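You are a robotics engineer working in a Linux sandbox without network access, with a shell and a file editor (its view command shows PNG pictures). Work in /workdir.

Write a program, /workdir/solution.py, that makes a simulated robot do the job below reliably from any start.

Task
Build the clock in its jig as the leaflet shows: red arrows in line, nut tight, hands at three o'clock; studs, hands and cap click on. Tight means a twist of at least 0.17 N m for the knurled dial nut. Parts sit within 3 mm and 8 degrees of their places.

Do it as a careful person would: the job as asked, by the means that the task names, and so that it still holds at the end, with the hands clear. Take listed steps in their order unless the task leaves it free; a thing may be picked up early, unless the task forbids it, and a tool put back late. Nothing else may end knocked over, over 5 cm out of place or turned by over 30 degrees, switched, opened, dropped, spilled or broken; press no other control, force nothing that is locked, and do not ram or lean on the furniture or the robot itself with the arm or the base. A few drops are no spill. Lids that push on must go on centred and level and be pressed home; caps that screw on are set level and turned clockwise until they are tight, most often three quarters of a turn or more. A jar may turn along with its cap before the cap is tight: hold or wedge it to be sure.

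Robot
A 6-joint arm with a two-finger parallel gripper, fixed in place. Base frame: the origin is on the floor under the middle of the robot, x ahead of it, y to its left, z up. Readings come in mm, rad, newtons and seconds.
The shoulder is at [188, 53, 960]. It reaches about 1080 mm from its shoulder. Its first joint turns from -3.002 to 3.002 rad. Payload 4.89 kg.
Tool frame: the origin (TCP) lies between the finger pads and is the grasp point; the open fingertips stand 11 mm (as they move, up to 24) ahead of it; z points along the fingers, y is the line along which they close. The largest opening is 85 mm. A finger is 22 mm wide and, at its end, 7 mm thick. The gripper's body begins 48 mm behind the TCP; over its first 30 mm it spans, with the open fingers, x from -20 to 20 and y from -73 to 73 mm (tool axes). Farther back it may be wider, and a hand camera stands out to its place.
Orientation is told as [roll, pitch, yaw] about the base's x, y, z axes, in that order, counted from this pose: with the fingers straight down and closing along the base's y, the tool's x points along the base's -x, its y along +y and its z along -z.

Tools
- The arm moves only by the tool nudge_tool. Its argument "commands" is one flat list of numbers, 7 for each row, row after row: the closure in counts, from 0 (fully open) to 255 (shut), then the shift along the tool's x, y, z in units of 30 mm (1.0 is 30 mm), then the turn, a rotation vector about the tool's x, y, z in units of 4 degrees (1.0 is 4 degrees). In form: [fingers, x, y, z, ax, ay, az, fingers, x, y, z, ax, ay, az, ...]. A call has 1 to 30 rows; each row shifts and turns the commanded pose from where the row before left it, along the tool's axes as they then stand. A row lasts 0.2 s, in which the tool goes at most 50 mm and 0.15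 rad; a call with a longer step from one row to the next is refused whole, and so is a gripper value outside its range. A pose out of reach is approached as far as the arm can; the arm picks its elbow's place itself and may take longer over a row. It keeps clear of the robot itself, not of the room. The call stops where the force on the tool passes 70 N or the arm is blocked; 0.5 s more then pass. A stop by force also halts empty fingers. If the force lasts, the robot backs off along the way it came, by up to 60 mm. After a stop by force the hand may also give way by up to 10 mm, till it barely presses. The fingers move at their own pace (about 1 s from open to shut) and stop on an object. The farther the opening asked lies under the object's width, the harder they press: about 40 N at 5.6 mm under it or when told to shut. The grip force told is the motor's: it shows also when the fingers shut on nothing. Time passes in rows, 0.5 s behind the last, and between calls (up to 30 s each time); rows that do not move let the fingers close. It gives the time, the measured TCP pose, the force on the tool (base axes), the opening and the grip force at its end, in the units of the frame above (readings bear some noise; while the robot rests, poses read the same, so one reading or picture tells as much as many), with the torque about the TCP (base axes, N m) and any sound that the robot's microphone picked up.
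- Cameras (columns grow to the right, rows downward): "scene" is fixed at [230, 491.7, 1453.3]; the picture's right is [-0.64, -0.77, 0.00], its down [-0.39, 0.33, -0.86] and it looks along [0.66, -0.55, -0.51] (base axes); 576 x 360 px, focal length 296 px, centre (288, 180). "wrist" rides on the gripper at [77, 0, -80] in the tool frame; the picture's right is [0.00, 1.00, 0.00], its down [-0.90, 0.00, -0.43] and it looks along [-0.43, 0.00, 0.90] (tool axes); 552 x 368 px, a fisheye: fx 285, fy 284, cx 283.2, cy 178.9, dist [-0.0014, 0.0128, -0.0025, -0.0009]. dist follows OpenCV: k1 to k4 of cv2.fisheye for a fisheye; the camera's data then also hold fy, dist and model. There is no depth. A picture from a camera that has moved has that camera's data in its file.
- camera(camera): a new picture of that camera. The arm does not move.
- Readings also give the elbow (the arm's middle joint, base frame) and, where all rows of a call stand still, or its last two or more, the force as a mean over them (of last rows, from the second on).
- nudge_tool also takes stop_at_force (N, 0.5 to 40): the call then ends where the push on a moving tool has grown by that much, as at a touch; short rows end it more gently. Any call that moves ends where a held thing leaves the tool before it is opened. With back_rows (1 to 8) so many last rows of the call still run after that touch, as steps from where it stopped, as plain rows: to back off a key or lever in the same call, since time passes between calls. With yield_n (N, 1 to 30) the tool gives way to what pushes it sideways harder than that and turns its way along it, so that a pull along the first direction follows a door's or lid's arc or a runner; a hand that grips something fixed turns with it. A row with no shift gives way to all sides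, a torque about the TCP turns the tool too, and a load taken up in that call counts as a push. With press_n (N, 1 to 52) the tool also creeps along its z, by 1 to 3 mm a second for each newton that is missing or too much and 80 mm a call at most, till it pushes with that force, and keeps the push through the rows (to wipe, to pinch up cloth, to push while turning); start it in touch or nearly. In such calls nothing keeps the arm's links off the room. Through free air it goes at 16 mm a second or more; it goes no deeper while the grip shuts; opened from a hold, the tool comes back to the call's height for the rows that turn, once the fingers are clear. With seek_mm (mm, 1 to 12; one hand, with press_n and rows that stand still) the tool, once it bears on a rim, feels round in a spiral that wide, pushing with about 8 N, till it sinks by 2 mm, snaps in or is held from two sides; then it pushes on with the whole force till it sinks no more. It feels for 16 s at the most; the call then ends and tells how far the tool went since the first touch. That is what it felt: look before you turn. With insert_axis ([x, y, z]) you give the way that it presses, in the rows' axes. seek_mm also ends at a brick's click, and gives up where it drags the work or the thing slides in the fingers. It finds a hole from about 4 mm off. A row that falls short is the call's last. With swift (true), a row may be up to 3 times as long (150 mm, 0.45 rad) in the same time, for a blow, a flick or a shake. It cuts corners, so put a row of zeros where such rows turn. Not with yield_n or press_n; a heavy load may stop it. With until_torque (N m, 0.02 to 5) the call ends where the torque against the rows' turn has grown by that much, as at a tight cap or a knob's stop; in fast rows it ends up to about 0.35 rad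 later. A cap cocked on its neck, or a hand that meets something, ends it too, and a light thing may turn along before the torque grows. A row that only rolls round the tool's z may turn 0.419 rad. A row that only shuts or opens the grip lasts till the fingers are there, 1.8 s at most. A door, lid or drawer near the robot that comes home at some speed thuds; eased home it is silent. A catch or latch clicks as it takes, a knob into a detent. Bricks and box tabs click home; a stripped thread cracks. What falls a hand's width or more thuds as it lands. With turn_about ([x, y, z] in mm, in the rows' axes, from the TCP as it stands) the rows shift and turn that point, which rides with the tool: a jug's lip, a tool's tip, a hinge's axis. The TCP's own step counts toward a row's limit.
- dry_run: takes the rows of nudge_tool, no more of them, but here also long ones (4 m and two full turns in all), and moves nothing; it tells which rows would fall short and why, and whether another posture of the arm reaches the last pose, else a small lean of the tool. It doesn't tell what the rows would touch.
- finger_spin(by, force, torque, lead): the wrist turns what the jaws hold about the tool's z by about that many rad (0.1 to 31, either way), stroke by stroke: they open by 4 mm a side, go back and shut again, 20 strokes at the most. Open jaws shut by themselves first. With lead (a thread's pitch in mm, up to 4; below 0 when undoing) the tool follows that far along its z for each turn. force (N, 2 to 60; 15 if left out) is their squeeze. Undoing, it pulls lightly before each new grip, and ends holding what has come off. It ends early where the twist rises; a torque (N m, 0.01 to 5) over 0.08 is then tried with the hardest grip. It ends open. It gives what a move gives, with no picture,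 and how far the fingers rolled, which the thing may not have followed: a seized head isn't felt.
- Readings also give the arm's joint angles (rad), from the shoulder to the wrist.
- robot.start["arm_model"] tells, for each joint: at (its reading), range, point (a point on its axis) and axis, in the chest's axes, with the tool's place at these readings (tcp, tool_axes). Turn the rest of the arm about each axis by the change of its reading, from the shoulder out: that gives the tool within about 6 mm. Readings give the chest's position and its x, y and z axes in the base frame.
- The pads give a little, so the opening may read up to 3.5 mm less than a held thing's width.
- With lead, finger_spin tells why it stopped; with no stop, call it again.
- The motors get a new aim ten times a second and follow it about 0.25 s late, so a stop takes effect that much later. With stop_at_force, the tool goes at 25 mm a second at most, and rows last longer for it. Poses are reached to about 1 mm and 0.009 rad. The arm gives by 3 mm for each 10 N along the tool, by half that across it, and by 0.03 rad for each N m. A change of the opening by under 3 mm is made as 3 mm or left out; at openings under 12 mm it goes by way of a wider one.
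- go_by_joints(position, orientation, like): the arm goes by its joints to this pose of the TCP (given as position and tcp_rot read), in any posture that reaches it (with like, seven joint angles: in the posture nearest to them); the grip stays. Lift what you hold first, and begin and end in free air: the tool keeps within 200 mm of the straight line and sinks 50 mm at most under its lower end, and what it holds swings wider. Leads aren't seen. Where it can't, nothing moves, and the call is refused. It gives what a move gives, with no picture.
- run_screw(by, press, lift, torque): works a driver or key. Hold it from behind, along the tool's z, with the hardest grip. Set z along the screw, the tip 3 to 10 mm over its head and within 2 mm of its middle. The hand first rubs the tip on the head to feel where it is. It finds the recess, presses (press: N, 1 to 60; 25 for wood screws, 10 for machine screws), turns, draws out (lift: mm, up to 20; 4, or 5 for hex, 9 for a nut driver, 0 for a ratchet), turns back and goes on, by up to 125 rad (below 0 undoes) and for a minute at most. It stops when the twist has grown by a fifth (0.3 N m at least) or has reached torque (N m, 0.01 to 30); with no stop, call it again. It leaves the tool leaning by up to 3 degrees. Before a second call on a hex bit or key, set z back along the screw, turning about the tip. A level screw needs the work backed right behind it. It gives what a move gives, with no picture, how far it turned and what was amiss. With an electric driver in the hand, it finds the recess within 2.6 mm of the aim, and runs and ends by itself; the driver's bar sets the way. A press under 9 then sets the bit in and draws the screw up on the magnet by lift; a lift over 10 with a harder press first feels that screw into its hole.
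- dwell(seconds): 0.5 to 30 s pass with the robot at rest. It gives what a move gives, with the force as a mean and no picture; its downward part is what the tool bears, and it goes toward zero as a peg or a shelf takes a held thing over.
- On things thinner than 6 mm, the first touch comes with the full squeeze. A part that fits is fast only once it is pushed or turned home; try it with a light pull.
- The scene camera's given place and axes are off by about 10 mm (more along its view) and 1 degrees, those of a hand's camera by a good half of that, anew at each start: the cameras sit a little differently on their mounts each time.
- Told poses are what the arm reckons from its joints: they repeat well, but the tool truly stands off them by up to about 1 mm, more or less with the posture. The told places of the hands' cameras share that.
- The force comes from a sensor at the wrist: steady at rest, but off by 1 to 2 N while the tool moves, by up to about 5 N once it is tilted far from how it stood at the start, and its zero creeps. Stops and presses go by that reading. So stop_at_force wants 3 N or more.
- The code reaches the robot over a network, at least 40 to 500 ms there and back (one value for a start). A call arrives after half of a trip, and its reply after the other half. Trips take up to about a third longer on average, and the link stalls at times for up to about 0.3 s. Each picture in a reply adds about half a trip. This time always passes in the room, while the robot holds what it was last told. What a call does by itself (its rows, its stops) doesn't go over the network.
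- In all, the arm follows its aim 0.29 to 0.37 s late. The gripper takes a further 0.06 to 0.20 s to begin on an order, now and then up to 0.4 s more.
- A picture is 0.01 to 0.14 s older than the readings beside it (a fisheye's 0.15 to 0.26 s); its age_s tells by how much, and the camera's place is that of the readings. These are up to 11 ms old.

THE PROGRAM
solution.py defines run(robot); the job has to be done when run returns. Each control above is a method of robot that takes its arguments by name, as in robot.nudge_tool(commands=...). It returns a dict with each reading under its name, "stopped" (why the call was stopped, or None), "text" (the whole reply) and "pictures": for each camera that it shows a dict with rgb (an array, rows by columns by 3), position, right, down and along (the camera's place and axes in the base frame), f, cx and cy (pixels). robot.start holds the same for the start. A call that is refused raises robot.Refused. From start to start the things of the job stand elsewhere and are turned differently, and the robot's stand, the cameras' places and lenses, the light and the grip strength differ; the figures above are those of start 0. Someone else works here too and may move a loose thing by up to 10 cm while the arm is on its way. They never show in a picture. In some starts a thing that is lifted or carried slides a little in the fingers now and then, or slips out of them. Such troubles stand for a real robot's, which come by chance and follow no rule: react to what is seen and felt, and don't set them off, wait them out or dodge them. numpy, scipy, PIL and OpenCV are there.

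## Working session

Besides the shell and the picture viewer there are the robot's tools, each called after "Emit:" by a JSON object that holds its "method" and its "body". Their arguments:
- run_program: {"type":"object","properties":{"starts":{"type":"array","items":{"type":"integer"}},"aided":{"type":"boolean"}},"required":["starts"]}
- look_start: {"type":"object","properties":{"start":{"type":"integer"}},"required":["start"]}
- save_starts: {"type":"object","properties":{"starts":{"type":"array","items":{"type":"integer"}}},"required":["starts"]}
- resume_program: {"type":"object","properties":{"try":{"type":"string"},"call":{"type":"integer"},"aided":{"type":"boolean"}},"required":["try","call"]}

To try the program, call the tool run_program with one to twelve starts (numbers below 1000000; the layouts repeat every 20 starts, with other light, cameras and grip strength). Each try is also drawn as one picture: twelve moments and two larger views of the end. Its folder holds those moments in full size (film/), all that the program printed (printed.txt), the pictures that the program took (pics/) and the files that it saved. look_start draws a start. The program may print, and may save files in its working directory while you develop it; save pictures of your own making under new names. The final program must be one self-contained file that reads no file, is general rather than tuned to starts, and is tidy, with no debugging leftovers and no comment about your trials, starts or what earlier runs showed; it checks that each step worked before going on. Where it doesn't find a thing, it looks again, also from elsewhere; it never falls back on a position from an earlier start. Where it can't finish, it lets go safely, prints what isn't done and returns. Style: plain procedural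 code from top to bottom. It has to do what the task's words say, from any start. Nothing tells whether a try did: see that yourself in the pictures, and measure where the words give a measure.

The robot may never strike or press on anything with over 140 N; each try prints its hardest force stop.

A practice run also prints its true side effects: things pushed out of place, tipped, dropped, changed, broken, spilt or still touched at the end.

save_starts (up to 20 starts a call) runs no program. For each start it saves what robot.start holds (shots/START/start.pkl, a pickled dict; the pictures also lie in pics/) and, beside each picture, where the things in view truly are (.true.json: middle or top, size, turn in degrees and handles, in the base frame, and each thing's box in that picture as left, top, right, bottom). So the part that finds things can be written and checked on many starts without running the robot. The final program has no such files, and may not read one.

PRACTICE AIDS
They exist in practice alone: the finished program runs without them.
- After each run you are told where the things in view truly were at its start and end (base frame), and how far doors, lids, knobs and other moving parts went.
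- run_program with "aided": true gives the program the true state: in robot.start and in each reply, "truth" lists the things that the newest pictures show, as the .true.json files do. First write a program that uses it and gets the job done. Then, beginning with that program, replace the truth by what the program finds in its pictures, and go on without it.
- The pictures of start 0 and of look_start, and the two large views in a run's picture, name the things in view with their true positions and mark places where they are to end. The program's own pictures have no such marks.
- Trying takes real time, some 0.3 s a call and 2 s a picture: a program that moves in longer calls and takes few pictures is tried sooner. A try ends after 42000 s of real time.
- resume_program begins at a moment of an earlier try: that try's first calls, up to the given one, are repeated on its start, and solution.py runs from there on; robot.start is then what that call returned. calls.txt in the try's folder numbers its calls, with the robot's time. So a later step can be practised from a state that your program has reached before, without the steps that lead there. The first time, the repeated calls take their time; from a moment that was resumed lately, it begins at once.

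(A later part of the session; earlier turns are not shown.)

```bash
cd /workdir && cat src/a_geometry.py src/b_camera.py src/b_parts.py
```

```text
from functools import lru_cache
from itertools import product

import cv2
import numpy as np
from scipy.spatial.transform import Rotation

# ---------------------------------------------------------------- poses
# A pose is a 4 x 4 matrix. Lengths are in mm, angles in degrees.

UP = np.array([0.0, 0.0, 1.0])


def pose(place=(0, 0, 0), yaw=0.0, pitch=0.0, roll=0.0):
    T = np.eye(4)
    T[:3, :3] = Rotation.from_euler("xyz", [roll, pitch, yaw], degrees=True).as_matrix()
    T[:3, 3] = place
    return T


def inverse(T):
    return np.linalg.inv(T)


def carry(T, points):
    return np.asarray(points, float) @ T[:3, :3].T + T[:3, 3]


def shifted(T, by):
    return pose(by) @ T


def stepped(T, step):
    """T moved by three shifts and three turns (rad) along the base axes, about its own origin."""
    out = T.copy()
    out[:3, :3] = Rotation.from_rotvec(step[3:6]).as_matrix() @ T[:3, :3]
    out[:3, 3] += step[:3]
    return out


def turn_between(A, B):
    """The rotation vector (rad, base axes) that leads from A to B."""
    return Rotation.from_matrix(B[:3, :3] @ A[:3, :3].T).as_rotvec()


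def angle_between(A, B):
    return np.degrees(np.linalg.norm(turn_between(A, B)))


def gap(A, B):
    return np.linalg.norm(A[:3, 3] - B[:3, 3])


def heading(vector):
    return np.degrees(np.arctan2(vector[1], vector[0]))


def toward(yaw):
    return np.array([np.cos(np.radians(yaw)), np.sin(np.radians(yaw)), 0.0])


def wrap(angle):
    return (angle + 180.0) % 360.0 - 180.0


def tilt_of(T):
    return np.degrees(np.arccos(np.clip(T[2, 2], -1, 1)))


def unit(vectors):
    return vectors / (np.linalg.norm(vectors, axis=-1, keepdims=True) + 1e-12)


FINGERS_DOWN = pose(pitch=180)


def hand_pose(place, yaw=0.0, pitch=0.0, roll=0.0):
    """A tool pose. At yaw 0 the camera is on the robot's side; pitch below 0 points the fingers ahead."""
    return pose(place, yaw, pitch, roll) @ FINGERS_DOWN


# ---------------------------------------------------------------- shapes
# A shape is a set of convex solids. It is matched to pictures by its edges.


def solid(outline, low, high, weight=1.0, smooth=False, top=None, paint=0.0, frame=None):
    """An upright prism on an anticlockwise outline. Without height it is a flat mark.

    weight tells how plainly its edges show, paint whether it has the shape's colour (1) or not (-1).
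    """
    outline = np.array(outline, float)
    top = outline if top is None else np.array(top, float)
    n = len(outline)
    flat = high == low
    corners = np.vstack([np.c_[outline, np.full(n, low)], np.c_[top, np.full(n, high + 0.01 * flat)]])
    if frame is not None:
        corners = carry(frame, corners)
    i = np.arange(n)
    j = (i + 1) % n
    sides = unit(np.cross(corners[j] - corners[i], corners[i + n] - corners[i]))
    lid = UP if frame is None else frame[:3, 2]
    normals = np.vstack([sides, -lid, lid])
    offsets = np.sum(normals * corners[np.r_[i, 0, n]], axis=1)
    crease = 1.0 if flat else 0.4
    edges = [np.c_[i + n, j + n, i, np.full(n, n + 1), np.full(n, crease)]]
    if not flat:
        edges.append(np.c_[i, j, i, np.full(n, n), np.full(n, crease)])
        edges.append(np.c_[i, i + n, (i - 1) % n, i, np.full(n, 0.0 if smooth else crease)])
    return dict(corners=corners, normals=normals, offsets=offsets, edges=np.vstack(edges),
                weight=weight, flat=flat, paint=paint)


def circle(radius, x=0.0, y=0.0):
    angles = np.linspace(0, 2 * np.pi, 72 if radius > 30 else 24, endpoint=False)
    return np.c_[x + radius * np.cos(angles), y + radius * np.sin(angles)]


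def disc(radius, low, high, x=0.0, y=0.0, top_radius=None, **options):
    top = None if top_radius is None else circle(top_radius, x, y)
    return solid(circle(radius, x, y), low, high, smooth=True, top=top, **options)


def box(x0, x1, y0, y1, low, high, **options):
    return solid([(x0, y0), (x1, y0), (x1, y1), (x0, y1)], low, high, **options)


def arrow(base, tip, half_width, level, **options):
    return solid([(base, -half_width), (tip, 0), (base, half_width)], level, level, **options)


def hidden(solids, points, eye):
    """Which points lie in or behind one of the solids, seen from the eye."""
    out = np.zeros(len(points), bool)
    for s in solids:
        if s["flat"]:
            continue
        start = points @ s["normals"].T - s["offsets"] + 0.05
        slope = (eye - points) @ s["normals"].T
        cross = -start / np.where(np.abs(slope) < 1e-9, 1e-9, slope)
        enter = np.where(slope < 0, cross, 0).max(axis=1).clip(0)
        leave = np.where(slope >= 0, cross, 1).min(axis=1)
        out |= enter < leave
    return out


def edge_points(solids, eye, spacing):
    """Points on the edges that the eye sees, with their directions and weights, in the shape's frame."""
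    found = []
    for s in solids:
        if s["weight"] == 0:
            continue
        a, b, one, other = s["edges"][:, :4].astype(int).T
        front = s["normals"] @ eye > s["offsets"]
        weight = np.where(front[one] != front[other], 1.0, s["edges"][:, 4] * front[one]) * s["weight"]
        if s["flat"]:
            weight = np.full(len(a), s["weight"] * front[-1])
        span = s["corners"][b] - s["corners"][a]
        length = np.linalg.norm(span, axis=1)
        count = np.where(weight > 0, np.ceil(length / spacing), 0).astype(int)
        edge = np.repeat(np.arange(len(a)), count)
        share = (np.arange(len(edge)) - np.repeat(np.cumsum(count) - count, count) + 0.5) / count[edge]
        points = s["corners"][a[edge]] + span[edge] * share[:, None]
        found.append(np.c_[points, unit(span[edge]), weight[edge] * length[edge] / count[edge]])
    found = np.vstack(found)
    found = found[~hidden(solids, found[:, :3], eye)]
    return found[:, :3], found[:, 3:6], found[:, 6]
# ---------------------------------------------------------------- the wrist camera

# How the camera truly sits against its told place: three shifts and three turns.
mount = np.zeros(6)


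def new_view(picture, tool, opening):
    left, _, right = np.linalg.svd(np.array([picture["right"], picture["down"], picture["along"]], float).T)
    told = np.eye(4)
    told[:3, :3] = left @ right
    told[:3, 3] = picture["position"]
    return dict(rgb=np.asarray(picture["rgb"], np.uint8), told=told, tool=tool, opening=opening,
                focal=np.array([picture["f"], picture["fy"]]), dist=np.array(picture["dist"]),
                centre=np.array([picture["cx"], picture["cy"]]))


def camera_pose(view, error=None):
    return view["told"] @ stepped(np.eye(4), mount if error is None else error)


def eye_of(view):
    return camera_pose(view)[:3, 3]


def project(view, points, error=None):
    q = carry(inverse(camera_pose(view, error)), points)
    off_axis = np.hypot(q[..., 0], q[..., 1]) + 1e-9
    angle = np.arctan2(off_axis, q[..., 2])
    bent = angle * np.polyval(np.r_[view["dist"][::-1], 1], np.minimum(angle, 1.6) ** 2)
    return q[..., :2] * (bent / off_axis)[..., None] * view["focal"] + view["centre"]


def sample(image, pixels):
    pixels = pixels.astype(np.float32)
    return cv2.remap(image, pixels[..., 0], pixels[..., 1], cv2.INTER_LINEAR, borderMode=cv2.BORDER_REPLICATE)


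def gripper_solids(opening, margin=0.0):
    """The fingers, their links and the body, in the tool's frame."""
    half, tip = opening / 2, fingertip(opening)
    parts = []
    for side in (0, 180):
        # Outlines are given in the tool's y and z and are drawn out along its x.
        frame = pose(yaw=side) @ pose(yaw=90, roll=90)
        pad = [(half, tip + margin), (half, tip - 38), (half + 8 + margin, tip - 38),
               (half + 8 + margin, tip + margin)]
        back = [(half + 6, tip - 6), (half + 6, tip - 40), (half + 24 + margin, tip - 40), (half + 9 + margin, tip - 6)]
        links = [(half, tip - 36), (4, -85), (70, -95), (max(66, half + 34), tip - 58), (half + 24, tip - 36)]
        parts += [solid(pad, -11 - margin, 11 + margin, frame=frame), solid(back, -9 - margin, 9 + margin, frame=frame),
                  solid(links, -20 - margin, 20 + margin, frame=frame)]
    return parts + [box(-24, 24, -40, 40, -90, -46)]


def fingertip(opening):
    """How far the fingertips stand ahead of the TCP."""
    return 11 + np.sqrt(57.5 ** 2 - (opening / 2 - 5.6) ** 2) - 44.1


def in_sight(view, points, margin=1.5):
    """Which points lie inside the picture and not behind the gripper."""
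    pixels = project(view, points)
    rows, columns = view["rgb"].shape[:2]
    inside = (pixels > 3).all(axis=1) & (pixels < [columns - 4, rows - 4]).all(axis=1)
    inside &= np.linalg.norm(pixels - view["centre"], axis=1) < 300
    to_tool = inverse(view["tool"])
    return inside & ~hidden(gripper_solids(view["opening"], margin), carry(to_tool, points),
                            carry(to_tool, eye_of(view)))
# ---------------------------------------------------------------- the things of the job

TABLE = 740.0
PLATE = 748.0


def shape(solids, spacing, shading, paint="red"):
    return dict(solids=solids, spacing=spacing, shading=shading, paint=paint)


def clock_hand(hole, half_width, length, paint):
    blade = [(5.5, -half_width), (length - 8, -half_width), (length, 0), (length - 8, half_width), (5.5, half_width)]
    return shape([disc(6.6, 0, 7, paint=1), disc(hole, 7, 7), solid(blade, 5.6, 7, paint=1)], 0.7, 0.15, paint)


# The jig's and the board's origins lie on their tops; x points to twelve o'clock.
JIG = shape([box(-87.5, 125.5, -87.5, 87.5, -8, 0), arrow(98, 122, 14, 0.3, weight=2, paint=1),
             *[disc(3.8, 0.4, 0.4, x, y, weight=2) for x in (-76, 76) for y in (-76, 76)],
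             *[disc(8, 0, 20, *70 * toward(a)[:2], weight=0.5) for a in (0, 90, 180, 270)],
             *[box(*corners, 0, 9, weight=0.3) for corners in [
                 (-37.5, -29.5, -37.5, 37.5), (-29.5, 29.5, 29.5, 37.5), (-29.5, 29.5, -37.5, -29.5),
                 (29.5, 37.5, 14, 37.5), (29.5, 37.5, -37.5, -14)]]], 2.0, 0.5)
BOARD = shape([box(-72, 52, -125, 75, -8, 0, paint=1), box(-15, 25, 41, 59, 0, 18, weight=0.5),
               *[disc(6, 0, 8, -50, y, weight=0.5) for y in (-85, -40, 5, 50)],
               *[disc(3, 8, 8, -50, y) for y in (-85, -40, 5, 50)],
               box(-8, 8, -31, -23, 0, 14, weight=0), box(13, 21, -103, -87, 0, 14, weight=0)], 2.0, 0.5, "wood")
MOVEMENT = shape([box(-27.6, 27.6, -27.6, 27.6, 0, 18), arrow(14, 26.2, 8.2, 18.2, weight=2, paint=1),
                  box(-25.1, -13.9, -22.1, 22.1, 18.2, 18.2), disc(4.85, 18, 38), disc(3.65, 38, 45),
                  disc(2.45, 45, 52), disc(1.5, 52, 57)], 0.7, 0.5)
# The hanger's origin is the underside of its big hole.
HANGER = shape([solid([(-12, -7.5), (-7.5, -12), (30.5, -12), (30.5, 12), (-7.5, 12), (-12, 7.5)], 0, 1.5),
                box(29, 30.5, -12, 12, -17, 0),
                solid([(29, -12), (44, -12), (52, -4), (52, 4), (44, 12), (29, 12)], -17, -15.5),
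                disc(5.1, 1.5, 1.5), disc(2.8, -15.5, -15.5, x=43)], 1.0, 0.5, "grey")
STUD_HOLES = [70 * toward(a) for a in (0, -90, 180, 90)]
DIAL = shape([disc(85, 0, 6), arrow(44.5, 56.3, 6.2, 6.3, weight=2, paint=1), disc(5.15, 6, 6),
              *[disc(3.3, 6, 6, *hole[:2]) for hole in STUD_HOLES]], 1.5, 0.3)
NUT = shape([disc(11.85, 0, 9, paint=1), disc(5.1, 9, 9, weight=0.5)], 0.7, 0.3, "brass")
# A stud's origin is the underside of its head.
STUD = shape([disc(6.9, 0, 9.6, paint=1), disc(6.9, 9.6, 12, top_radius=3.9, paint=1), disc(2.8, -5.6, 0, paint=1)],
             0.7, 0.3, "brass")
WHITE_STUD = dict(STUD, paint="white")
HOUR_HAND = clock_hand(3.7, 3.6, 44.5, "yellow")
MINUTE_HAND = clock_hand(2.6, 3.0, 60.5, "orange")
CAP = shape([disc(6.45, 0, 8.3, paint=1), disc(6.45, 8.3, 10.8, top_radius=5.1, paint=1)], 0.7, 0.3)
# The leaflet's origin is the middle of its foot; it leans back along x.
LEAFLET = shape([solid([(0, 0), (3, 0), (127, 265), (124, 265)], -210, 210, frame=pose(roll=90)),
                 solid([(2, 0), (193, 0), (126, 265)], -210, 210, weight=0, frame=pose(roll=90))], 4.0, 0.6)
LEAFLET_FOOT = shape([box(0, 15, -210, 210, 0, 0, paint=1)], 4.0, 0.6, "white")
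# The table with the partition behind it and the wall beside it, from the jig's origin.
ROOM = shape([box(-245, 600, -800, 900, -60, -8), box(450, 600, -800, 900, -8, 600), box(-900, 600, -900, -700, -8, 900)], 0, 0)
```

```bash
cd /workdir && cat src/c_fitting.py src/c_search.py
```

```text
# ---------------------------------------------------------------- matching shapes to pictures


def edge_strength(step, colour, level, shading):
    """How strongly a step between two colours speaks for an edge.

    A change of hue counts in full. A change of brightness, which may be a shadow, counts by the share `shading`.
    """
    hue = np.cross(step, colour) / level ** 2
    return np.concatenate([hue, shading * step.sum(axis=-1, keepdims=True) / (np.sqrt(3) * level)], axis=-1)


def trace_edges(view, shape, T, reach, blockers=()):
    """Look across each edge of the shape for the nearest clear edge in the picture."""
    eye = eye_of(view)
    distance = np.linalg.norm(eye - T[:3, 3])
    local, along, weight = edge_points(shape["solids"], carry(inverse(T), eye), max(distance / 140, shape["spacing"]))
    points = carry(T, local)
    keep = in_sight(view, points) & ~hidden(blockers, points, eye)
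    seen = weight[keep].sum() / max(weight.sum(), 1e-9)
    if keep.sum() < 4:
        return None
    local, along, weight, points = local[keep], along[keep], weight[keep], points[keep]
    pixels = project(view, points)
    tangent = project(view, carry(T, local + 0.1 * along)) - pixels
    weight = weight * np.linalg.norm(tangent, axis=1) * 10
    across = unit(tangent)[:, ::-1] * [1, -1]
    offsets = np.arange(-reach - 1.5, reach + 1.6, 0.5)
    line = pixels[:, None] + across[:, None] * offsets[None, :, None]
    image = cv2.GaussianBlur(view["rgb"].astype(np.float32), (0, 0), 0.6)
    sideways = unit(tangent)[:, None] * 0.8
    before, after = sample(image, line - sideways), sample(image, line + sideways)
    colours = (before + after) / 2
    level = np.linalg.norm(colours, axis=2).mean(axis=1)[:, None, None] + 30
    middle = colours[:, 2:-2]
    strength = np.linalg.norm(edge_strength((colours[:, 4:] - colours[:, :-4]), middle, level, shape["shading"]), axis=2)
    crosswise = np.linalg.norm(edge_strength((after - before)[:, 2:-2] * 1.25, middle, level, shape["shading"]), axis=2)
    offsets = offsets[2:-2]
    left, centre, right = strength[:, :-2], strength[:, 1:-1], strength[:, 2:]
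    clear = (centre >= left) & (centre >= right) & (centre > 1.3 * crosswise[:, 1:-1])
    merit = clear * np.sqrt(centre) * np.exp(-0.5 * (offsets[1:-1] / (0.8 * reach)) ** 2)
    row, best = np.arange(len(pixels)), merit.argmax(axis=1)
    bend = (2 * centre - left - right)[row, best] + 1e-9
    offset = offsets[1:-1][best] + 0.25 * np.clip((right - left)[row, best] / bend, -1, 1)
    peak = (centre * clear)[row, best]
    return dict(view=view, local=local, across=across, target=pixels + across * offset[:, None], miss=offset,
                weight=weight, trust=peak ** 2 / (peak ** 2 + 0.03 ** 2), seen=seen)


def edge_misses(traces, T, error=None):
    return np.concatenate([np.sum((project(t["view"], carry(T, t["local"]), error) - t["target"]) * t["across"], axis=1)
                           for t in traces])


def solve_robustly(misses, start, weight, prior, spread, scale):
    """Gauss-Newton steps on misses(x) in pixels, with outliers weighed down and x held near the prior."""
    x = start.copy()
    nudges = np.diag(np.minimum(spread, 1.0) * 1e-3)
    for _ in range(4):
        now = misses(x)
        slopes = np.stack([(misses(x + n) - now) / n.sum() for n in nudges], axis=1)
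        w = weight / (1 + (now / scale) ** 2) ** 2
        hold = np.diag(1 / spread ** 2)
        x -= np.linalg.solve(slopes.T @ (slopes * w[:, None]) + hold, slopes.T @ (w * now) + hold @ (x - prior))
    return x


def support(traces):
    """The share of a shape's edges that the pictures bear out."""
    total = sum(t["weight"].sum() for t in traces)
    return sum((t["weight"] * t["trust"] * np.exp(-0.5 * (t["miss"] / 0.9) ** 2)).sum() for t in traces) / max(total, 1e-9)


def fit(views, shape, T, spread, reaches=(5, 3, 2, 2), blockers=()):
    """Refine a pose. spread: how far it may be off, in mm and degrees, along and about the base axes."""
    spread = np.array(spread, float) * [1, 1, 1, *[np.pi / 180] * 3]
    step, traces = np.zeros(6), []
    for reach in (*reaches, None):
        traces = [t for t in (trace_edges(v, shape, stepped(T, step), reach or 2, blockers) for v in views) if t]
        if not traces or reach is None:
            break
        weight = np.concatenate([t["weight"] * t["trust"] for t in traces]) / 4
        step = solve_robustly(lambda x: edge_misses(traces, stepped(T, x)), step, weight, 0 * step, spread, 0.5 * reach)
    return stepped(T, step), support(traces)
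# ---------------------------------------------------------------- searching pictures for shapes

# The table's colour as this camera shows it.
cast = np.ones(3)


def free_pixels(view):
    """A mask of the picture without the gripper, the borders and the lens's dark corners."""
    if "free" not in view:
        mask = np.zeros(view["rgb"].shape[:2], np.uint8)
        cv2.circle(mask, tuple(int(c) for c in view["centre"]), 300, 1, -1)
        mask[:3], mask[-3:], mask[:, :3], mask[:, -3:] = 0, 0, 0, 0
        for part in gripper_solids(view["opening"], 3.0)[:-1]:
            outline = project(view, carry(view["tool"], part["corners"]))
            cv2.fillConvexPoly(mask, cv2.convexHull(outline.astype(np.int32)), 0)
        view["free"] = mask
    return view["free"]


def learn_cast(views):
    """Take the commonest greyish colour at table height for neutral."""
    area = np.stack(np.meshgrid(np.arange(500, 800, 6.0), np.arange(-600, 350, 6.0), [TABLE]), axis=-1)[:, :, 0]
    found = []
    for view in views:
        pixels = project(view, area)
        found.append(sample(view["rgb"], pixels)[sample(free_pixels(view), pixels) > 0])
    found = np.vstack(found).astype(float) + 1
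    found /= found.mean(axis=1, keepdims=True)
    cast[:] = np.median(found[np.ptp(found, axis=1) < 0.45], axis=0)


HUES = dict(red=(358, 16), orange=(22, 11), brass=(42, 16), yellow=(52, 14), wood=(35, 25), blue=(225, 60))


def paint_map(view, paint):
    """How much each pixel looks like the paint, from 0 to 1."""
    if paint not in view:
        hue, saturation, value = cv2.split(cv2.cvtColor((view["rgb"] / cast).astype(np.float32), cv2.COLOR_RGB2HSV))
        saturation = saturation * value / (value + 6)
        if paint in HUES:
            middle, width = HUES[paint]
            least = 0.1 if paint in ("wood", "blue") else 0.35
            view[paint] = np.exp(-(wrap(hue - middle) / width) ** 4) * np.clip((saturation - least) / 0.45, 0, 1)
        elif paint == "grey":
            view[paint] = np.clip(1.5 - saturation / 0.25, 0, 1)
        else:
            low = value * (1 - saturation)
            usual = np.median(low[(free_pixels(view) > 0) & (saturation < 0.25)].tolist() or [128.0])
            view[paint] = np.clip((low - usual) / min(0.6 * usual, max(245 - usual, 20)), 0, 1).astype(np.float32)
    return view[paint]


def top_maps(views, area, level, cell, form):
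    """Seen from above at one height, merged over the views: the edges' doubled directions, and the paint."""
    x0, x1, y0, y1 = area
    size = int((x1 - x0) / cell / 8) * 8, int((y1 - y0) / cell / 8) * 8
    coarse = np.stack(np.meshgrid(x0 + cell * (np.arange(0, size[0], 8) + 3.5), y0 + cell * (np.arange(0, size[1], 8) + 3.5),
                                  [level], indexing="ij"), axis=-1)[:, :, 0]
    total = np.zeros((*size, 4), np.float32)
    for view in views:
        rays = eye_of(view) - coarse
        distance = np.linalg.norm(rays, axis=-1)
        worth = (rays[..., 2] / distance) ** 4 * (300 / distance) ** 3
        pixels, weight = (cv2.resize(a.astype(np.float32), size[::-1]) for a in (project(view, coarse), worth))
        weight *= cv2.erode(sample(free_pixels(view), pixels), np.ones((5, 5)))
        rows, columns = np.nonzero(weight > 0.004)
        if len(rows) == 0:
            continue
        window = np.s_[rows.min():rows.max() + 1, columns.min():columns.max() + 1]
        colour = cv2.GaussianBlur(sample(view["rgb"], pixels[window]).astype(np.float32), (0, 0), 0.8)
        level_of = np.linalg.norm(colour, axis=2, keepdims=True) + 30
        dx, dy = (edge_strength(cv2.Sobel(colour, -1, *order) / 4, colour, level_of, form["shading"])
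                  for order in ((0, 1), (1, 0)))
        xx, yy, xy = (np.einsum("ijk,ijk->ij", a, b) for a, b in ((dx, dx), (dy, dy), (dx, dy)))
        strength = xx + yy + 0.035 ** 2
        paint = sample(paint_map(view, form["paint"]), pixels[window])
        total[window] += np.dstack([(xx - yy) / strength, 2 * xy / strength, paint, np.ones_like(paint)]) * weight[window][..., None]
    return total[..., :3] / (total[..., 3:] + 0.004)


def top_template(form, T, cell, half):
    """What top_maps would show of a shape that lies at the origin."""
    points, along, weight = edge_points(form["solids"], carry(inverse(T), 1e4 * UP), cell / 2)
    along = along @ T[:3, :3].T
    weight = weight * np.linalg.norm(along[:, :2], axis=1)
    doubled = 2 * np.arctan2(along[:, 1], along[:, 0])
    template = np.zeros((2 * half + 1, 2 * half + 1, 3), np.float32)
    rows, columns = (np.round(carry(T, points)[:, :2] / cell).astype(int) + half).T
    np.add.at(template, (rows, columns), -np.c_[np.cos(doubled), np.sin(doubled), 0 * doubled] * weight[:, None] / weight.sum())
    inside = np.zeros(template.shape[:2], np.uint8)
    for part in form["solids"]:
        if part["paint"]:
            outline = (carry(T, part["corners"])[:, 1::-1] / cell + half) * 16
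            cv2.fillConvexPoly(inside, cv2.convexHull(outline.astype(np.int32)), 1, shift=4)
    around = cv2.dilate(inside, np.ones((9, 9))) - cv2.dilate(inside, np.ones((3, 3)))
    template[..., 2] = inside / max(inside.sum(), 1) - around / max(around.sum(), 1)
    return template


def search(views, form, lying, area, level, cell, yaws, count, blur=0.7):
    """The likeliest poses of a shape in an area, best first, each with its score.

    lying is its pose at the origin without a turn; level is the height where it shows best.
    """
    maps = top_maps(views, area, level, cell, form)
    maps[..., :2] = cv2.GaussianBlur(maps[..., :2], (0, 0), blur) * max(1.0, blur)
    extent = max(np.linalg.norm(carry(lying, part["corners"])[:, :2], axis=1).max() for part in form["solids"])
    half = int(extent / cell) + 6
    best, best_yaw = np.full(maps.shape[:2], -1.0, np.float32), np.zeros(maps.shape[:2])
    for yaw in yaws:
        template = top_template(form, pose(yaw=yaw) @ lying, cell, half)
        score = sum(cv2.filter2D(maps[..., k], -1, template[..., k], borderType=cv2.BORDER_CONSTANT) for k in range(3))
        best_yaw[score > best] = yaw
        best = np.maximum(best, score)
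    found = []
    for _ in range(count):
        row, column = np.unravel_index(best.argmax(), best.shape)
        found.append((pose((area[0] + row * cell, area[2] + column * cell, 0), best_yaw[row, column]) @ lying, best[row, column]))
        cv2.circle(best, (int(column), int(row)), int(0.8 * extent / cell), -1.0, -1)
    return found
```

```bash
cd /workdir && cat src/d_arm.py src/d_world.py src/e_motion.py src/f_looking.py
```

```text
# ---------------------------------------------------------------- the arm's build

SHOULDER = np.array([60.0, 0.0, 960.0])
SIDE_OFFSET, ARM_LENGTH, WRIST_LINK, HAND_LENGTH = 134.0, 817.0, 100.0, 242.0


def arm_posture(place, ahead):
    """The wrist's build for a TCP place and a finger direction."""
    wrist = place - HAND_LENGTH * ahead
    span = np.linalg.norm((wrist - SHOULDER)[:2])
    swing = heading(wrist - SHOULDER) - np.degrees(np.arcsin(min(1.0, SIDE_OFFSET / span)))
    left = toward(swing + 90)
    link = unit(np.cross(ahead, left))
    bend = wrist - WRIST_LINK * link
    forearm_end = bend - SIDE_OFFSET * left
    return dict(wrist=wrist, bend=bend, forearm_end=forearm_end, link=link, left=left, span=span,
                stretch=np.linalg.norm(forearm_end - SHOULDER))


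def wrist_roll(T):
    """The last joint's angle at a tool pose."""
    link = arm_posture(T[:3, 3], T[:3, 2])["link"]
    return np.degrees(np.arctan2(link @ T[:3, 1], -link @ T[:3, 0]))


def rolled_pose(place, ahead, roll):
    """The tool pose with this finger direction and this angle of the last joint."""
    link = arm_posture(place, ahead)["link"]
    T = pose(place)
    T[:3, :3] = np.c_[-link, np.cross(ahead, -link), ahead]
    return T @ pose(yaw=roll)


def within_reach(T):
    posture = arm_posture(T[:3, 3], T[:3, 2])
    return (230 < posture["stretch"] < ARM_LENGTH - 12 and posture["span"] > 230 and abs(wrist_roll(T)) < 171
            and abs(T[:3, 2] @ posture["left"]) < 0.96)
# ---------------------------------------------------------------- what stands where, and keeping clear of it

world = {}


def remember(name, form, T):
    solids = []
    for part in form["solids"]:
        if not part["flat"]:
            normals, corners = part["normals"] @ T[:3, :3].T, carry(T, part["corners"])
            solids.append(dict(normals=normals, offsets=part["offsets"] + normals @ T[:3, 3], flat=False,
                               low=corners.min(axis=0), high=corners.max(axis=0)))
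    world[name] = dict(form=form, pose=T, solids=solids, low=np.min([s["low"] for s in solids], axis=0),
                       high=np.max([s["high"] for s in solids], axis=0))


def pose_of(name):
    return world[name]["pose"]


def solids_but(*names):
    return [s for name, thing in world.items() if name not in names for s in thing["solids"]]


def chain(start, end, count, mirror=((1, 1),)):
    """Balls (x, y, z, radius) along a line, with their mirror images in x and y."""
    return np.vstack([np.linspace(start, end, count) * [sx, sy, 1, 1] for sx, sy in mirror])


@lru_cache(maxsize=None)
def hand_balls(width):
    """Balls that fill the gripper and its camera, in the tool's frame."""
    half, tip = width / 2, fingertip(width)
    both, four = ((1, 1), (1, -1)), ((1, 1), (1, -1), (-1, 1), (-1, -1))
    knuckle = (6, 53.5 + 11 * (width / 85) ** 2, -65 - 0.2 * max(width - 24, 0), 9)
    return np.vstack([
        *[chain((-10.5, half + y, tip - z, 0.5), (10.5, half + y, tip - z, 0.5), 7, both)
          for y, z in ((0.5, 0.5), (3.5, 0.5), (6.5, 0.5), (0.5, 4), (6.5, 4), (0.5, 8), (7, 8), (0.5, 13), (7, 13))],
        chain((7, half + 4, tip - 16, 4), (7, half + 4, tip - 36, 4), 4, four),
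        chain((4, half + 6, tip - 15, 5), (4, half + 15, tip - 38, 10), 4, four),
        chain((6, half + 18, tip - 46, 9), knuckle, 4, four),
        chain(knuckle, (6, 32, -92, 10), 3, four),
        chain((12, half + 8, tip - 47, 8), (12, 14, -75, 8), 4, four),
        chain((0, 0, -70, 22), (0, 20, -72, 22), 2, both),
        [(*40 * toward(a)[:2], -88, 15) for a in range(0, 360, 45)],
        chain((0, 0, -110, 46), (0, 0, -290, 52), 6),
        chain((82, 0, -91, 24), (50, 0, -110, 24), 3)])


def body_balls(T, width, load=()):
    """The hand, what it holds, the wrist and the forearm at a tool pose."""
    local = np.vstack([hand_balls(round(width)), np.reshape(load, (-1, 4))])
    posture = arm_posture(T[:3, 3], T[:3, 2])
    bend, end = posture["bend"], posture["forearm_end"]
    along = unit(end - SHOULDER)
    share = min((posture["stretch"] ** 2 + 425 ** 2 - 392 ** 2) / (2 * posture["stretch"]), 425)
    elbow = SHOULDER + along * share + np.cross(along, posture["left"]) * np.sqrt(425 ** 2 - share ** 2)
    return np.vstack([np.c_[carry(T, local[:, :3]), local[:, 3]],
                      np.linspace([*posture["wrist"], 58], [*bend, 70], 3),
                      np.linspace([*bend, 70], [*end, 86], 3), np.linspace([*end, 70], [*elbow, 65], 5)])


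def clearance(balls, but=(), enough=12.0):
    """The least room between the balls and the known things. Room above a thing counts threefold."""
    least = enough
    reach = balls[:, 3:] + enough
    lows, highs = balls[:, :3] - reach, balls[:, :3] + reach
    for name, thing in world.items():
        if name in but:
            continue
        near = balls[((highs > thing["low"]) & (lows < thing["high"])).all(axis=1)]
        for s in thing["solids"] if len(near) else ():
            rooms = (near[:, :3] @ s["normals"].T - s["offsets"] - near[:, 3:]) * np.where(s["normals"][:, 2] > 0.95, 3, 1)
            least = min(least, rooms.max(axis=1).min())
    return least


def room_along(poses, width, load=(), but=(), enough=12.0):
    """The least room that the arm has on its way through the poses; far below zero if one is out of reach."""
    if not all(within_reach(T) for T in poses):
        return -1000.0
    return clearance(np.vstack([body_balls(T, width, load) for T in poses]), but, enough)
# ---------------------------------------------------------------- moving the arm

# aim: the commanded tool pose; tool: the measured one; counts: the commanded closure;
# load: balls that fill the held part; offsets: the camera's told places in the tool's frame.
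arm = dict(aim=None, tool=None, counts=0.0, reply=None, load=(), offsets=[])


class Setback(Exception):
    """A step did not go as it should."""


def note(reply):
    arm["reply"] = reply
    arm["tool"] = hand_pose(reply["position"], *np.degrees(reply["tcp_rot"][::-1]))
    return reply


def opening():
    return arm["reply"]["grip_width"]


def counts_for(width):
    return float(np.clip((85.2 - width) / 0.3341, 0, 255))


def raised(T, by):
    return shifted(T, by * UP)


def between(A, B, share):
    """A pose on the straight way from A to B. Wide turns go the way round that the last joint allows."""
    turn = wrist_roll(B) - wrist_roll(A)
    if angle_between(A, B) < 25 and abs(turn) < 180:
        return stepped(A, np.r_[B[:3, 3] - A[:3, 3], turn_between(A, B)] * share)
    mixed = A + (B - A) * share
    return rolled_pose(mixed[:3, 3], unit(mixed[:3, 2]), wrist_roll(A) + turn * share)


def line_to(start, goal, step=35.0, turn=7.0):
    count = int(max(1, np.ceil(gap(start, goal) / step), np.ceil(angle_between(start, goal) / turn)))
    while True:
        poses = [between(start, goal, i / count) for i in range(count + 1)]
        if max(angle_between(A, B) for A, B in zip(poses, poses[1:])) < 1.15 * turn or count > 150:
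            return poses[1:]
        count += 1 + count // 4


def rows_for(poses, counts):
    rows, last = [], arm["aim"]
    for T, closure in zip(poses, counts):
        step = inverse(last) @ T
        rows += [closure, *(step[:3, 3] / 30), *(Rotation.from_matrix(step[:3, :3]).as_rotvec(degrees=True) / 4)]
        last = T
    return [float(x) for x in rows]


def follow(robot, poses, counts=None, **options):
    """Send the tool through the poses, a row each. True if it got to the last one unhindered."""
    counts = np.broadcast_to(arm["counts"] if counts is None else counts, len(poses))
    for first in range(0, len(poses), 30):
        part = slice(first, first + 30)
        reply = note(robot.nudge_tool(commands=rows_for(poses[part], counts[part]), **options))
        arm["aim"], arm["counts"] = poses[part][-1], counts[part][-1]
        hindered = reply["stopped"] or gap(arm["aim"], arm["tool"]) > 10 or angle_between(arm["aim"], arm["tool"]) > 4
        if hindered or "press_n" in options:
            arm["aim"] = arm["tool"]
            return not hindered
    return True


def go(robot, goal, step=35.0, turn=7.0, **options):
    return follow(robot, line_to(arm["aim"], goal, step, turn), **options)


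def set_fingers(robot, width):
    if abs(counts_for(width) - arm["counts"]) > 1:
        follow(robot, [arm["aim"]] * 2, counts_for(width))


def rest(robot):
    return note(robot.dwell(seconds=0.5))


def route(start, goal, width, load=(), but=()):
    """Poses that lead from start to goal clear of everything: straight, or up, across and down."""
    wanted = min(10.0, room_along([start], width, load, but) - 0.5, room_along([goal], width, load, but) - 0.5)
    ways = [[goal]]
    lower, higher = sorted([start[2, 3], goal[2, 3]])
    for height in sorted({max(lower, h) for h in (higher, higher + 25, higher + 60, 920.0, 1000.0, 1100.0)}):
        over_start, over_goal = (raised(T, max(0.0, height - T[2, 3])) for T in (start, goal))
        middle = (start[:3, 3] + goal[:3, 3]) / 2
        bearing = heading(middle - SHOULDER)
        upright = rolled_pose(SHOULDER * [1, 1, 0] + 540 * toward(bearing) + max(height, 880) * UP, -UP,
                              (wrist_roll(start) + wrist_roll(goal)) / 2)
        ways += [[over_start, over_goal, goal], [over_start, upright, over_goal, goal], [upright, goal]]
    for way in ways:
        poses = []
        for corner in way:
            last = poses[-1] if poses else start
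            if gap(last, corner) + angle_between(last, corner) > 0.01:
                poses += line_to(last, corner)
        steps = list(zip([start] + poses, poses))
        if all(angle_between(A, B) < 8.4 for A, B in steps) and room_along(
                poses + [between(A, B, 0.5) for A, B in steps] + [goal], width, load, but) >= max(wanted, -20):
            return poses or [goal]
    return None


def travel(robot, goal, but=()):
    poses = route(arm["aim"], goal, opening(), arm["load"], but)
    if poses is None:
        raise Setback("there is no clear way")
    if not follow(robot, poses):
        raise Setback(f"the arm was stopped on its way ({arm['reply']['stopped']})")


def look(robot):
    """A wrist picture of the arm at rest in free air, or barely touching."""
    rest(robot)
    view = new_view(robot.camera(camera="wrist")["pictures"]["wrist"], arm["tool"], opening())
    # The camera's place is told more finely than the tool's, so the tool's is worked out from it.
    arm["offsets"].append(inverse(view["tool"]) @ view["told"])
    offset = pose(np.mean(arm["offsets"], axis=0)[:3, 3])
    offset[:3, :3] = Rotation.from_matrix(np.array(arm["offsets"])[:, :3, :3]).mean().as_matrix()
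    arm["tool"] = view["tool"] = view["told"] @ inverse(offset)
    if gap(arm["aim"], arm["tool"]) > 1.5 or angle_between(arm["aim"], arm["tool"]) > 0.7:
        arm["aim"] = arm["tool"]
    return view
# ---------------------------------------------------------------- looking for things


def viewpoint(point, distance, yaw, pitch, roll=0.0):
    """The tool pose from which the camera sees a point in the free middle of its picture."""
    T = hand_pose((0, 0, 0), yaw, pitch, roll)
    T[:3, 3] = point - carry(T, np.array([77, 0, -80]) + distance * unit(np.array([-0.36, 0, 0.93])))
    return T


def look_at(robot, point, distance, turn, pitch, roll=0.0, but=()):
    """A picture of a point, from as near to the wished pose as is free. turn counts from straight outward."""
    outward = heading(point - SHOULDER)
    options = product((0, 25, 50, 90, 140), (0, -20, 20, -40, 40, -70, 70), (0, -12, 12, -25, -40, -55))
    for farther, turned, tipped in sorted(options, key=lambda o: 0.6 * o[0] + 0.5 * abs(o[1]) + abs(o[2])):
        T = viewpoint(point, distance + farther, outward + turn + turned, pitch + tipped, roll)
        if pitch + tipped < -48 or room_along([T], opening(), arm["load"]) < 11:
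            continue
        if hidden(solids_but(*but), point[None] + 12 * UP, carry(T, (77, 0, -80)))[0]:
            continue
        poses = route(arm["aim"], T, opening(), arm["load"])
        if poses and follow(robot, poses):
            return [look(robot)]
    return []


def calibrate(views, jig):
    """Find how the camera sits on its mount, together with the jig's pose."""
    spread = np.r_[8, 8, 12, np.radians([1.5, 1.5, 1.5]), 20, 20, 0.6, np.radians([0.1, 0.1, 3])]
    x = np.r_[mount, np.zeros(6)]
    for reach, share in ((16, 0.3), (12, 0.5), (12, 1), (8, 1), (5, 1), (3, 1), (2, 1), (2, 1)):
        chosen = views[:max(3, int(share * len(views)))]
        form = JIG if reach < 6 else dict(JIG, solids=JIG["solids"][:2])
        traces = [t for t in (trace_edges(v, form, stepped(jig, x[6:]), reach) for v in chosen) if t]
        weight = np.concatenate([t["weight"] * t["trust"] for t in traces]) / 4
        x = solve_robustly(lambda x: edge_misses(traces, stepped(jig, x[6:]), x[:6]), x, weight, 0 * x, spread, 0.5 * reach)
        mount[:] = x[:6]
    for view in views:
        view.pop("free", None)
    return stepped(jig, x[6:]), support(traces)
```

View /workdir/start0/pics/000_scene.png

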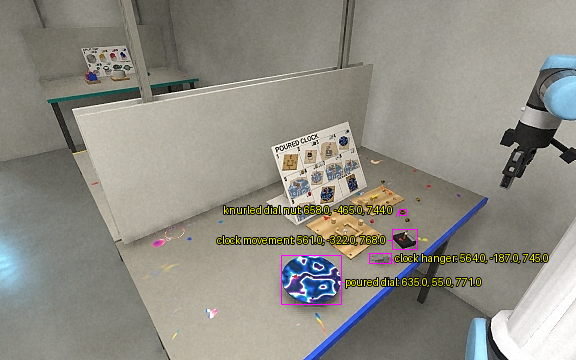

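Emit:
{"method": "run_program", "body": {"starts": [60,61,62,63,64,65,66,67,68,69], "aided": true}}

```text
start 60: the program ran to its end; ended at 93 s after 63 calls; force stops 0; side effects: none; picture: runs/019_start60/film.png
truly, at the start (base frame, mm): clock movement middle [561.0, -322.0, 768.0], turned -19.0 degrees; clock hanger middle [564.0, -187.0, 745.0], turned 133.0 degrees; poured dial middle [635.0, 55.0, 771.0], turned -40.0 degrees; twelve stud middle [716.0, -192.0, 755.0], turned -138.0 degrees; hour stud middle [662.0, -593.0, 747.0], turned 128.0 degrees; short hour hand middle [779.0, -452.0, 759.0], turned -95.0 degrees; centre cap middle [697.0, -324.0, 745.0], turned -40.0 degrees
truly, at the end (base frame, mm): clock movement middle [561.0, -322.0, 768.0], turned -19.0 degrees; clock hanger middle [564.0, -187.0, 745.0], turned 133.0 degrees; poured dial middle [635.0, 55.0, 771.0], turned -40.0 degrees; hour stud middle [838.0, -597.0, 747.0], turned 72.0 degrees; hour stud middle [662.0, -593.0, 747.0], turned 128.0 degrees; short hour hand middle [779.0, -452.0, 759.0], turned -95.0 degrees; long minute hand middle [782.0, -528.0, 759.0], turned -95.0 degrees; clock parts board middle [769.0, -457.0, 753.0], turned -95.0 degrees; clock leaflet middle [956.0, -299.0, 873.0], turned -89.0 degrees
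mount [-3.91  2.36 10.33] [-0.72 -0.22  0.1 ] jig [ 710.   -199.35  749.9 ] [ 0.1 -0.   0.1] 0.8 8
10

start 61: the program ran to its end; ended at 83 s after 63 calls; force stops 0; side effects: none; picture: runs/019_start61/film.png
truly, at the start (base frame, mm): clock movement middle [760.0, -594.0, 768.0], turned -70.0 degrees; clock hanger middle [541.0, -78.0, 745.0], turned -89.0 degrees; poured dial middle [607.0, 122.0, 771.0], turned -35.0 degrees; knurled dial nut middle [485.0, -372.0, 744.0], turned -44.0 degrees; twelve stud middle [596.0, -408.0, 747.0], turned -139.0 degrees; hour stud middle [805.0, -453.0, 747.0], turned 22.0 degrees; hour stud middle [575.0, -354.0, 747.0], turned 137.0 degrees; short hour hand middle [711.0, -385.0, 759.0], turned -89.0 degrees; long minute hand middle [721.0, -461.0, 759.0], turned -89.0 degrees
truly, at the end (base frame, mm): clock movement middle [760.0, -594.0, 768.0], turned -70.0 degrees; clock hanger middle [541.0, -78.0, 745.0], turned -89.0 degrees; poured dial middle [607.0, 122.0, 771.0], turned -35.0 degrees; knurled dial nut middle [485.0, -372.0, 744.0], turned -44.0 degrees; twelve stud middle [596.0, -408.0, 747.0], turned -139.0 degrees; hour stud middle [805.0, -453.0, 747.0], turned 22.0 degrees; short hour hand middle [711.0, -385.0, 759.0], turned -89.0 degrees; long minute hand middle [721.0, -461.0, 759.0], turned -89.0 degrees; centre cap middle [795.0, -331.0, 745.0], turned -49.0 degrees; clock parts board middle [701.0, -392.0, 753.0], turned -89.0 degrees
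mount [ 2.26 -3.37 -4.2 ] [-0.28 -0.3  -0.37] jig [ 659.56 -100.72  748.38] [ 0. -0.  0.] 0.76 8
10

start 62: the program ran to its end; ended at 91 s after 63 calls; force stops 0; side effects: none; picture: runs/019_start62/film.png
truly, at the start (base frame, mm): clock movement middle [415.0, -221.0, 768.0], turned 162.0 degrees; clock hanger middle [454.0, -463.0, 745.0], turned 25.0 degrees; poured dial middle [514.0, 147.0, 771.0], turned -78.0 degrees; knurled dial nut middle [398.0, -431.0, 744.0], turned 0.0 degrees; twelve stud middle [610.0, -237.0, 755.0], turned -26.0 degrees; hour stud middle [546.0, -452.0, 755.0], turned 38.0 degrees; hour stud middle [623.0, -282.0, 747.0], turned 150.0 degrees; hour stud middle [687.0, -450.0, 747.0], turned 38.0 degrees; short hour hand middle [598.0, -447.0, 759.0], turned -90.0 degrees; long minute hand middle [607.0, -523.0, 759.0], turned -90.0 degrees; centre cap middle [455.0, -366.0, 745.0], turned 20.0 degrees; dial rest middle [514.0, 147.0, 754.0], turned -103.0 degrees; clock leaflet middle [814.0, -132.0, 873.0], turned -93.0 degrees
truly, at the end (base frame, mm): clock movement middle [415.0, -221.0, 768.0], turned 162.0 degrees; clock hanger middle [454.0, -463.0, 745.0], turned 25.0 degrees; poured dial middle [514.0, 147.0, 771.0], turned -78.0 degrees; knurled dial nut middle [398.0, -431.0, 744.0], turned 0.0 degrees; hour stud middle [546.0, -452.0, 755.0], turned 38.0 degrees; hour stud middle [623.0, -282.0, 747.0], turned 150.0 degrees; hour stud middle [687.0, -450.0, 747.0], turned 38.0 degrees; short hour hand middle [598.0, -447.0, 759.0], turned -90.0 degrees; long minute hand middle [607.0, -523.0, 759.0], turned -90.0 degrees; clock parts board middle [588.0, -453.0, 753.0],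 turned -90.0 degrees
mount [-2.32 -3.04 -3.72] [ 0.32 -0.52 -0.31] jig [ 559.95 -149.87  748.46] [0.1 0.  0. ] 0.79 8
10

start 63: the program ran to its end; ended at 94 s after 63 calls; force stops 0; side effects: none; picture: runs/019_start63/film.png
truly, at the start (base frame, mm): clock movement middle [611.0, -612.0, 768.0], turned 122.0 degrees; clock hanger middle [846.0, -298.0, 745.0], turned -26.0 degrees; poured dial middle [750.0, 60.0, 771.0], turned -30.0 degrees; knurled dial nut middle [647.0, -378.0, 744.0], turned -80.0 degrees; twelve stud middle [823.0, -370.0, 747.0], turned 134.0 degrees; hour stud middle [601.0, -166.0, 747.0], turned -52.0 degrees; hour stud middle [691.0, -640.0, 747.0], turned -17.0 degrees; hour stud middle [644.0, -473.0, 747.0], turned -130.0 degrees; short hour hand middle [815.0, -507.0, 759.0], turned -81.0 degrees; long minute hand middle [835.0, -581.0, 759.0], turned -81.0 degrees; centre cap middle [579.0, -376.0, 746.0], turned 46.0 degrees
truly, at the end (base frame, mm): clock movement middle [611.0, -612.0, 768.0], turned 122.0 degrees; hour stud middle [691.0, -640.0, 747.0], turned -17.0 degrees; short hour hand middle [815.0, -507.0, 759.0], turned -81.0 degrees; long minute hand middle [835.0, -581.0, 759.0], turned -81.0 degrees; clock parts board middle [806.0, -515.0, 753.0], turned -81.0 degrees; clock leaflet middle [1026.0, -296.0, 873.0], turned -86.0 degrees
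mount [-0.64 -0.49 14.72] [-0.27 -0.44 -0.19] jig [ 709.89 -200.19  748.82] [-0.1 -0.   0.1] 0.81 8
10

start 64: the program ran to its end; ended at 79 s after 63 calls; force stops 0; side effects: none; picture: runs/019_start64/film.png
truly, at the start (base frame, mm): clock movement middle [511.0, -461.0, 768.0], turned 24.0 degrees; clock hanger middle [571.0, -373.0, 745.0], turned 47.0 degrees; poured dial middle [611.0, 129.0, 771.0], turned -77.0 degrees; knurled dial nut middle [765.0, -262.0, 744.0], turned -157.0 degrees; twelve stud middle [740.0, -542.0, 747.0], turned -178.0 degrees; hour stud middle [610.0, -307.0, 747.0], turned 100.0 degrees; hour stud middle [518.0, -270.0, 747.0], turned -112.0 degrees; hour stud middle [648.0, -499.0, 747.0], turned -24.0 degrees; short hour hand middle [745.0, -398.0, 759.0], turned -79.0 degrees; long minute hand middle [768.0, -471.0, 759.0], turned -79.0 degrees; centre cap middle [564.0, -307.0, 745.0], turned -155.0 degrees; clock parts board middle [737.0, -406.0, 753.0], turned -79.0 degrees
truly, at the end (base frame, mm): clock movement middle [511.0, -461.0, 768.0], turned 24.0 degrees; clock hanger middle [571.0, -373.0, 745.0], turned 47.0 degrees; poured dial middle [611.0, 129.0, 771.0], turned -77.0 degrees; knurled dial nut middle [765.0, -262.0, 744.0], turned -157.0 degrees; twelve stud middle [740.0, -542.0, 747.0], turned -178.0 degrees; hour stud middle [648.0, -499.0, 747.0], turned -24.0 degrees; short hour hand middle [745.0, -398.0, 759.0], turned -79.0 degrees; long minute hand middle [768.0, -471.0, 759.0], turned -79.0 degrees; clock parts board middle [737.0, -406.0, 753.0], turned -79.0 degrees
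mount [0.18 2.21 4.95] [-0.44  0.13 -0.35] jig [ 659.   -100.47  748.11] [ 0.1  0.1 -0.1] 0.8 8
10

start 65: the program ran to its end; ended at 89 s after 63 calls; force stops 0; side effects: none; picture: runs/019_start65/film.png
truly, at the start (base frame, mm): clock movement middle [767.0, -68.0, 768.0], turned 96.0 degrees; clock hanger middle [467.0, -304.0, 749.0], turned -166.0 degrees; poured dial middle [483.0, 153.0, 771.0], turned -52.0 degrees; knurled dial nut middle [447.0, -321.0, 744.0], turned 38.0 degrees; twelve stud middle [620.0, -492.0, 747.0], turned 85.0 degrees; hour stud middle [649.0, 73.0, 747.0], turned 43.0 degrees; hour stud middle [726.0, -468.0, 747.0], turned -159.0 degrees; hour stud middle [471.0, -411.0, 747.0], turned -159.0 degrees; short hour hand middle [626.0, -315.0, 759.0], turned -119.0 degrees; long minute hand middle [596.0, -386.0, 759.0], turned -119.0 degrees; centre cap middle [418.0, -70.0, 745.0], turned -95.0 degrees; clock parts board middle [614.0, -315.0, 753.0], turned -119.0 degrees; dial rest middle [483.0, 153.0, 754.0], turned -77.0 degrees; clock leaflet middle [912.0, -40.0, 873.0], turned -91.0 degrees
truly, at the end (base frame, mm): clock movement middle [767.0, -68.0, 768.0], turned 96.0 degrees; clock hanger middle [467.0, -304.0, 749.0], turned -166.0 degrees; poured dial middle [483.0, 153.0, 771.0], turned -52.0 degrees; twelve stud middle [620.0, -492.0, 747.0], turned 85.0 degrees; hour stud middle [726.0, -468.0, 747.0], turned -159.0 degrees; hour stud middle [471.0, -411.0, 747.0], turned -159.0 degrees; short hour hand middle [626.0, -315.0, 759.0], turned -119.0 degrees; long minute hand middle [596.0, -386.0, 759.0], turned -119.0 degrees; clock parts board middle [614.0, -315.0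, 753.0], turned -119.0 degrees
mount [ 9.99 -6.22  9.36] [ 0.29 -0.22  0.42] jig [610.59 -49.93 748.49] [ 0.1 -0.1  0.1] 0.81 8
10

start 66: the program ran to its end; ended at 92 s after 63 calls; force stops 0; side effects: none; picture: runs/019_start66/film.png
truly, at the start (base frame, mm): clock movement middle [796.0, -300.0, 768.0], turned -67.0 degrees; clock hanger middle [839.0, -387.0, 753.0], turned -174.0 degrees; poured dial middle [685.0, 58.0, 771.0], turned -81.0 degrees; knurled dial nut middle [603.0, -209.0, 744.0], turned -109.0 degrees; hour stud middle [836.0, -172.0, 755.0], turned 147.0 degrees; hour stud middle [733.0, -311.0, 747.0], turned 127.0 degrees; short hour hand middle [799.0, -452.0, 759.0], turned -91.0 degrees; long minute hand middle [806.0, -529.0, 759.0], turned -91.0 degrees; centre cap middle [632.0, -314.0, 746.0], turned -31.0 degrees
truly, at the end (base frame, mm): clock movement middle [796.0, -300.0, 768.0], turned -67.0 degrees; clock hanger middle [839.0, -387.0, 753.0], turned -174.0 degrees; poured dial middle [685.0, 58.0, 771.0], turned -81.0 degrees; knurled dial nut middle [603.0, -209.0, 744.0], turned -109.0 degrees; short hour hand middle [799.0, -452.0, 759.0], turned -91.0 degrees; long minute hand middle [806.0, -529.0, 759.0], turned -91.0 degrees; clock parts board middle [789.0, -458.0, 753.0], turned -91.0 degrees; clock leaflet middle [1019.0, -277.0, 873.0], turned -95.0 degrees
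mount [ 4.54 -0.34  9.77] [ 0.41  0.36 -0.31] jig [ 759.64 -150.29  748.23] [ 0. -0. -0.] 0.78 8
10

start 67: the program ran to its end; ended at 94 s after 63 calls; force stops 0; side effects: none; picture: runs/019_start67/film.png
truly, at the start (base frame, mm): clock movement middle [654.0, -523.0, 768.0], turned 28.0 degrees; clock hanger middle [699.0, -126.0, 760.0], turned 7.0 degrees; poured dial middle [716.0, 87.0, 771.0], turned -84.0 degrees; knurled dial nut middle [653.0, -328.0, 744.0], turned -168.0 degrees; twelve stud middle [721.0, -355.0, 747.0], turned 148.0 degrees; hour stud middle [793.0, -216.0, 755.0], turned -122.0 degrees; hour stud middle [658.0, -212.0, 755.0], turned 123.0 degrees; hour stud middle [676.0, -319.0, 747.0], turned 127.0 degrees; short hour hand middle [803.0, -506.0, 759.0], turned -74.0 degrees; long minute hand middle [832.0, -577.0, 759.0], turned -74.0 degrees; centre cap middle [516.0, -531.0, 745.0], turned 12.0 degrees
truly, at the end (base frame, mm): clock movement middle [654.0, -523.0, 768.0], turned 28.0 degrees; clock hanger middle [699.0, -126.0, 760.0], turned 7.0 degrees; poured dial middle [716.0, 87.0, 771.0], turned -84.0 degrees; knurled dial nut middle [653.0, -328.0, 744.0], turned -168.0 degrees; short hour hand middle [803.0, -506.0, 759.0], turned -74.0 degrees; long minute hand middle [832.0, -577.0, 759.0], turned -74.0 degrees; clock parts board middle [795.0, -514.0, 753.0], turned -74.0 degrees; clock leaflet middle [1014.0, -323.0, 873.0], turned -84.0 degrees
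mount [-0.29  1.43 11.28] [-0.13 -0.56  0.37] jig [ 710.95 -201.    747.63] [-0.1 -0.1 -0. ] 0.75 8
10

start 68: the program ran to its end; ended at 83 s after 63 calls; force stops 0; side effects: none; picture: runs/019_start68/film.png
truly, at the start (base frame, mm): clock movement middle [557.0, -129.0, 768.0], turned 141.0 degrees; clock hanger middle [619.0, -400.0, 745.0], turned -24.0 degrees; poured dial middle [704.0, 254.0, 771.0], turned -40.0 degrees; knurled dial nut middle [576.0, -291.0, 744.0], turned 99.0 degrees; twelve stud middle [673.0, -316.0, 747.0], turned -133.0 degrees; hour stud middle [516.0, -242.0, 747.0], turned -174.0 degrees; hour stud middle [659.0, -88.0, 755.0], turned 157.0 degrees; hour stud middle [594.0, -309.0, 747.0], turned -42.0 degrees; short hour hand middle [820.0, -363.0, 759.0], turned -106.0 degrees; long minute hand middle [808.0, -439.0, 759.0], turned -106.0 degrees; centre cap middle [748.0, -188.0, 746.0], turned -178.0 degrees
truly, at the end (base frame, mm): clock movement middle [557.0, -129.0, 768.0], turned 141.0 degrees; clock hanger middle [619.0, -400.0, 745.0], turned -24.0 degrees; poured dial middle [704.0, 254.0, 771.0], turned -40.0 degrees; twelve stud middle [673.0, -316.0, 747.0], turned -133.0 degrees; short hour hand middle [820.0, -363.0, 759.0], turned -106.0 degrees; long minute hand middle [808.0, -439.0, 759.0], turned -106.0 degrees; clock parts board middle [809.0, -367.0, 753.0], turned -106.0 degrees
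mount [-3.94 -1.55  8.16] [0.16 0.23 0.11] jig [710.51 -49.45 748.72] [ 0.1 -0.1  0. ] 0.82 8
10

start 69: the program ran to its end; ended at 80 s after 63 calls; force stops 0; side effects: none; picture: runs/019_start69/film.png
truly, at the start (base frame, mm): clock movement middle [604.0, -450.0, 768.0], turned 92.0 degrees; clock hanger middle [601.0, -220.0, 745.0], turned -131.0 degrees; poured dial middle [650.0, 39.0, 771.0], turned -55.0 degrees; knurled dial nut middle [692.0, -331.0, 744.0], turned 173.0 degrees; twelve stud middle [636.0, -528.0, 747.0], turned 68.0 degrees; hour stud middle [642.0, -367.0, 747.0], turned 38.0 degrees; hour stud middle [584.0, -318.0, 747.0], turned -42.0 degrees; short hour hand middle [816.0, -425.0, 759.0], turned -82.0 degrees; long minute hand middle [836.0, -499.0, 759.0], turned -82.0 degrees; centre cap middle [705.0, -470.0, 746.0], turned 170.0 degrees
truly, at the end (base frame, mm): clock movement middle [604.0, -450.0, 768.0], turned 92.0 degrees; poured dial middle [650.0, 39.0, 771.0], turned -55.0 degrees; twelve stud middle [636.0, -528.0, 747.0], turned 68.0 degrees; short hour hand middle [816.0, -425.0, 759.0], turned -82.0 degrees; long minute hand middle [836.0, -499.0, 759.0], turned -82.0 degrees; clock parts board middle [807.0, -433.0, 753.0], turned -82.0 degrees
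mount [ 2.29 -2.42  1.4 ] [ 0.18  0.17 -0.2 ] jig [ 759.08 -200.07  748.09] [ 0. -0. -0.] 0.83 8
10
```

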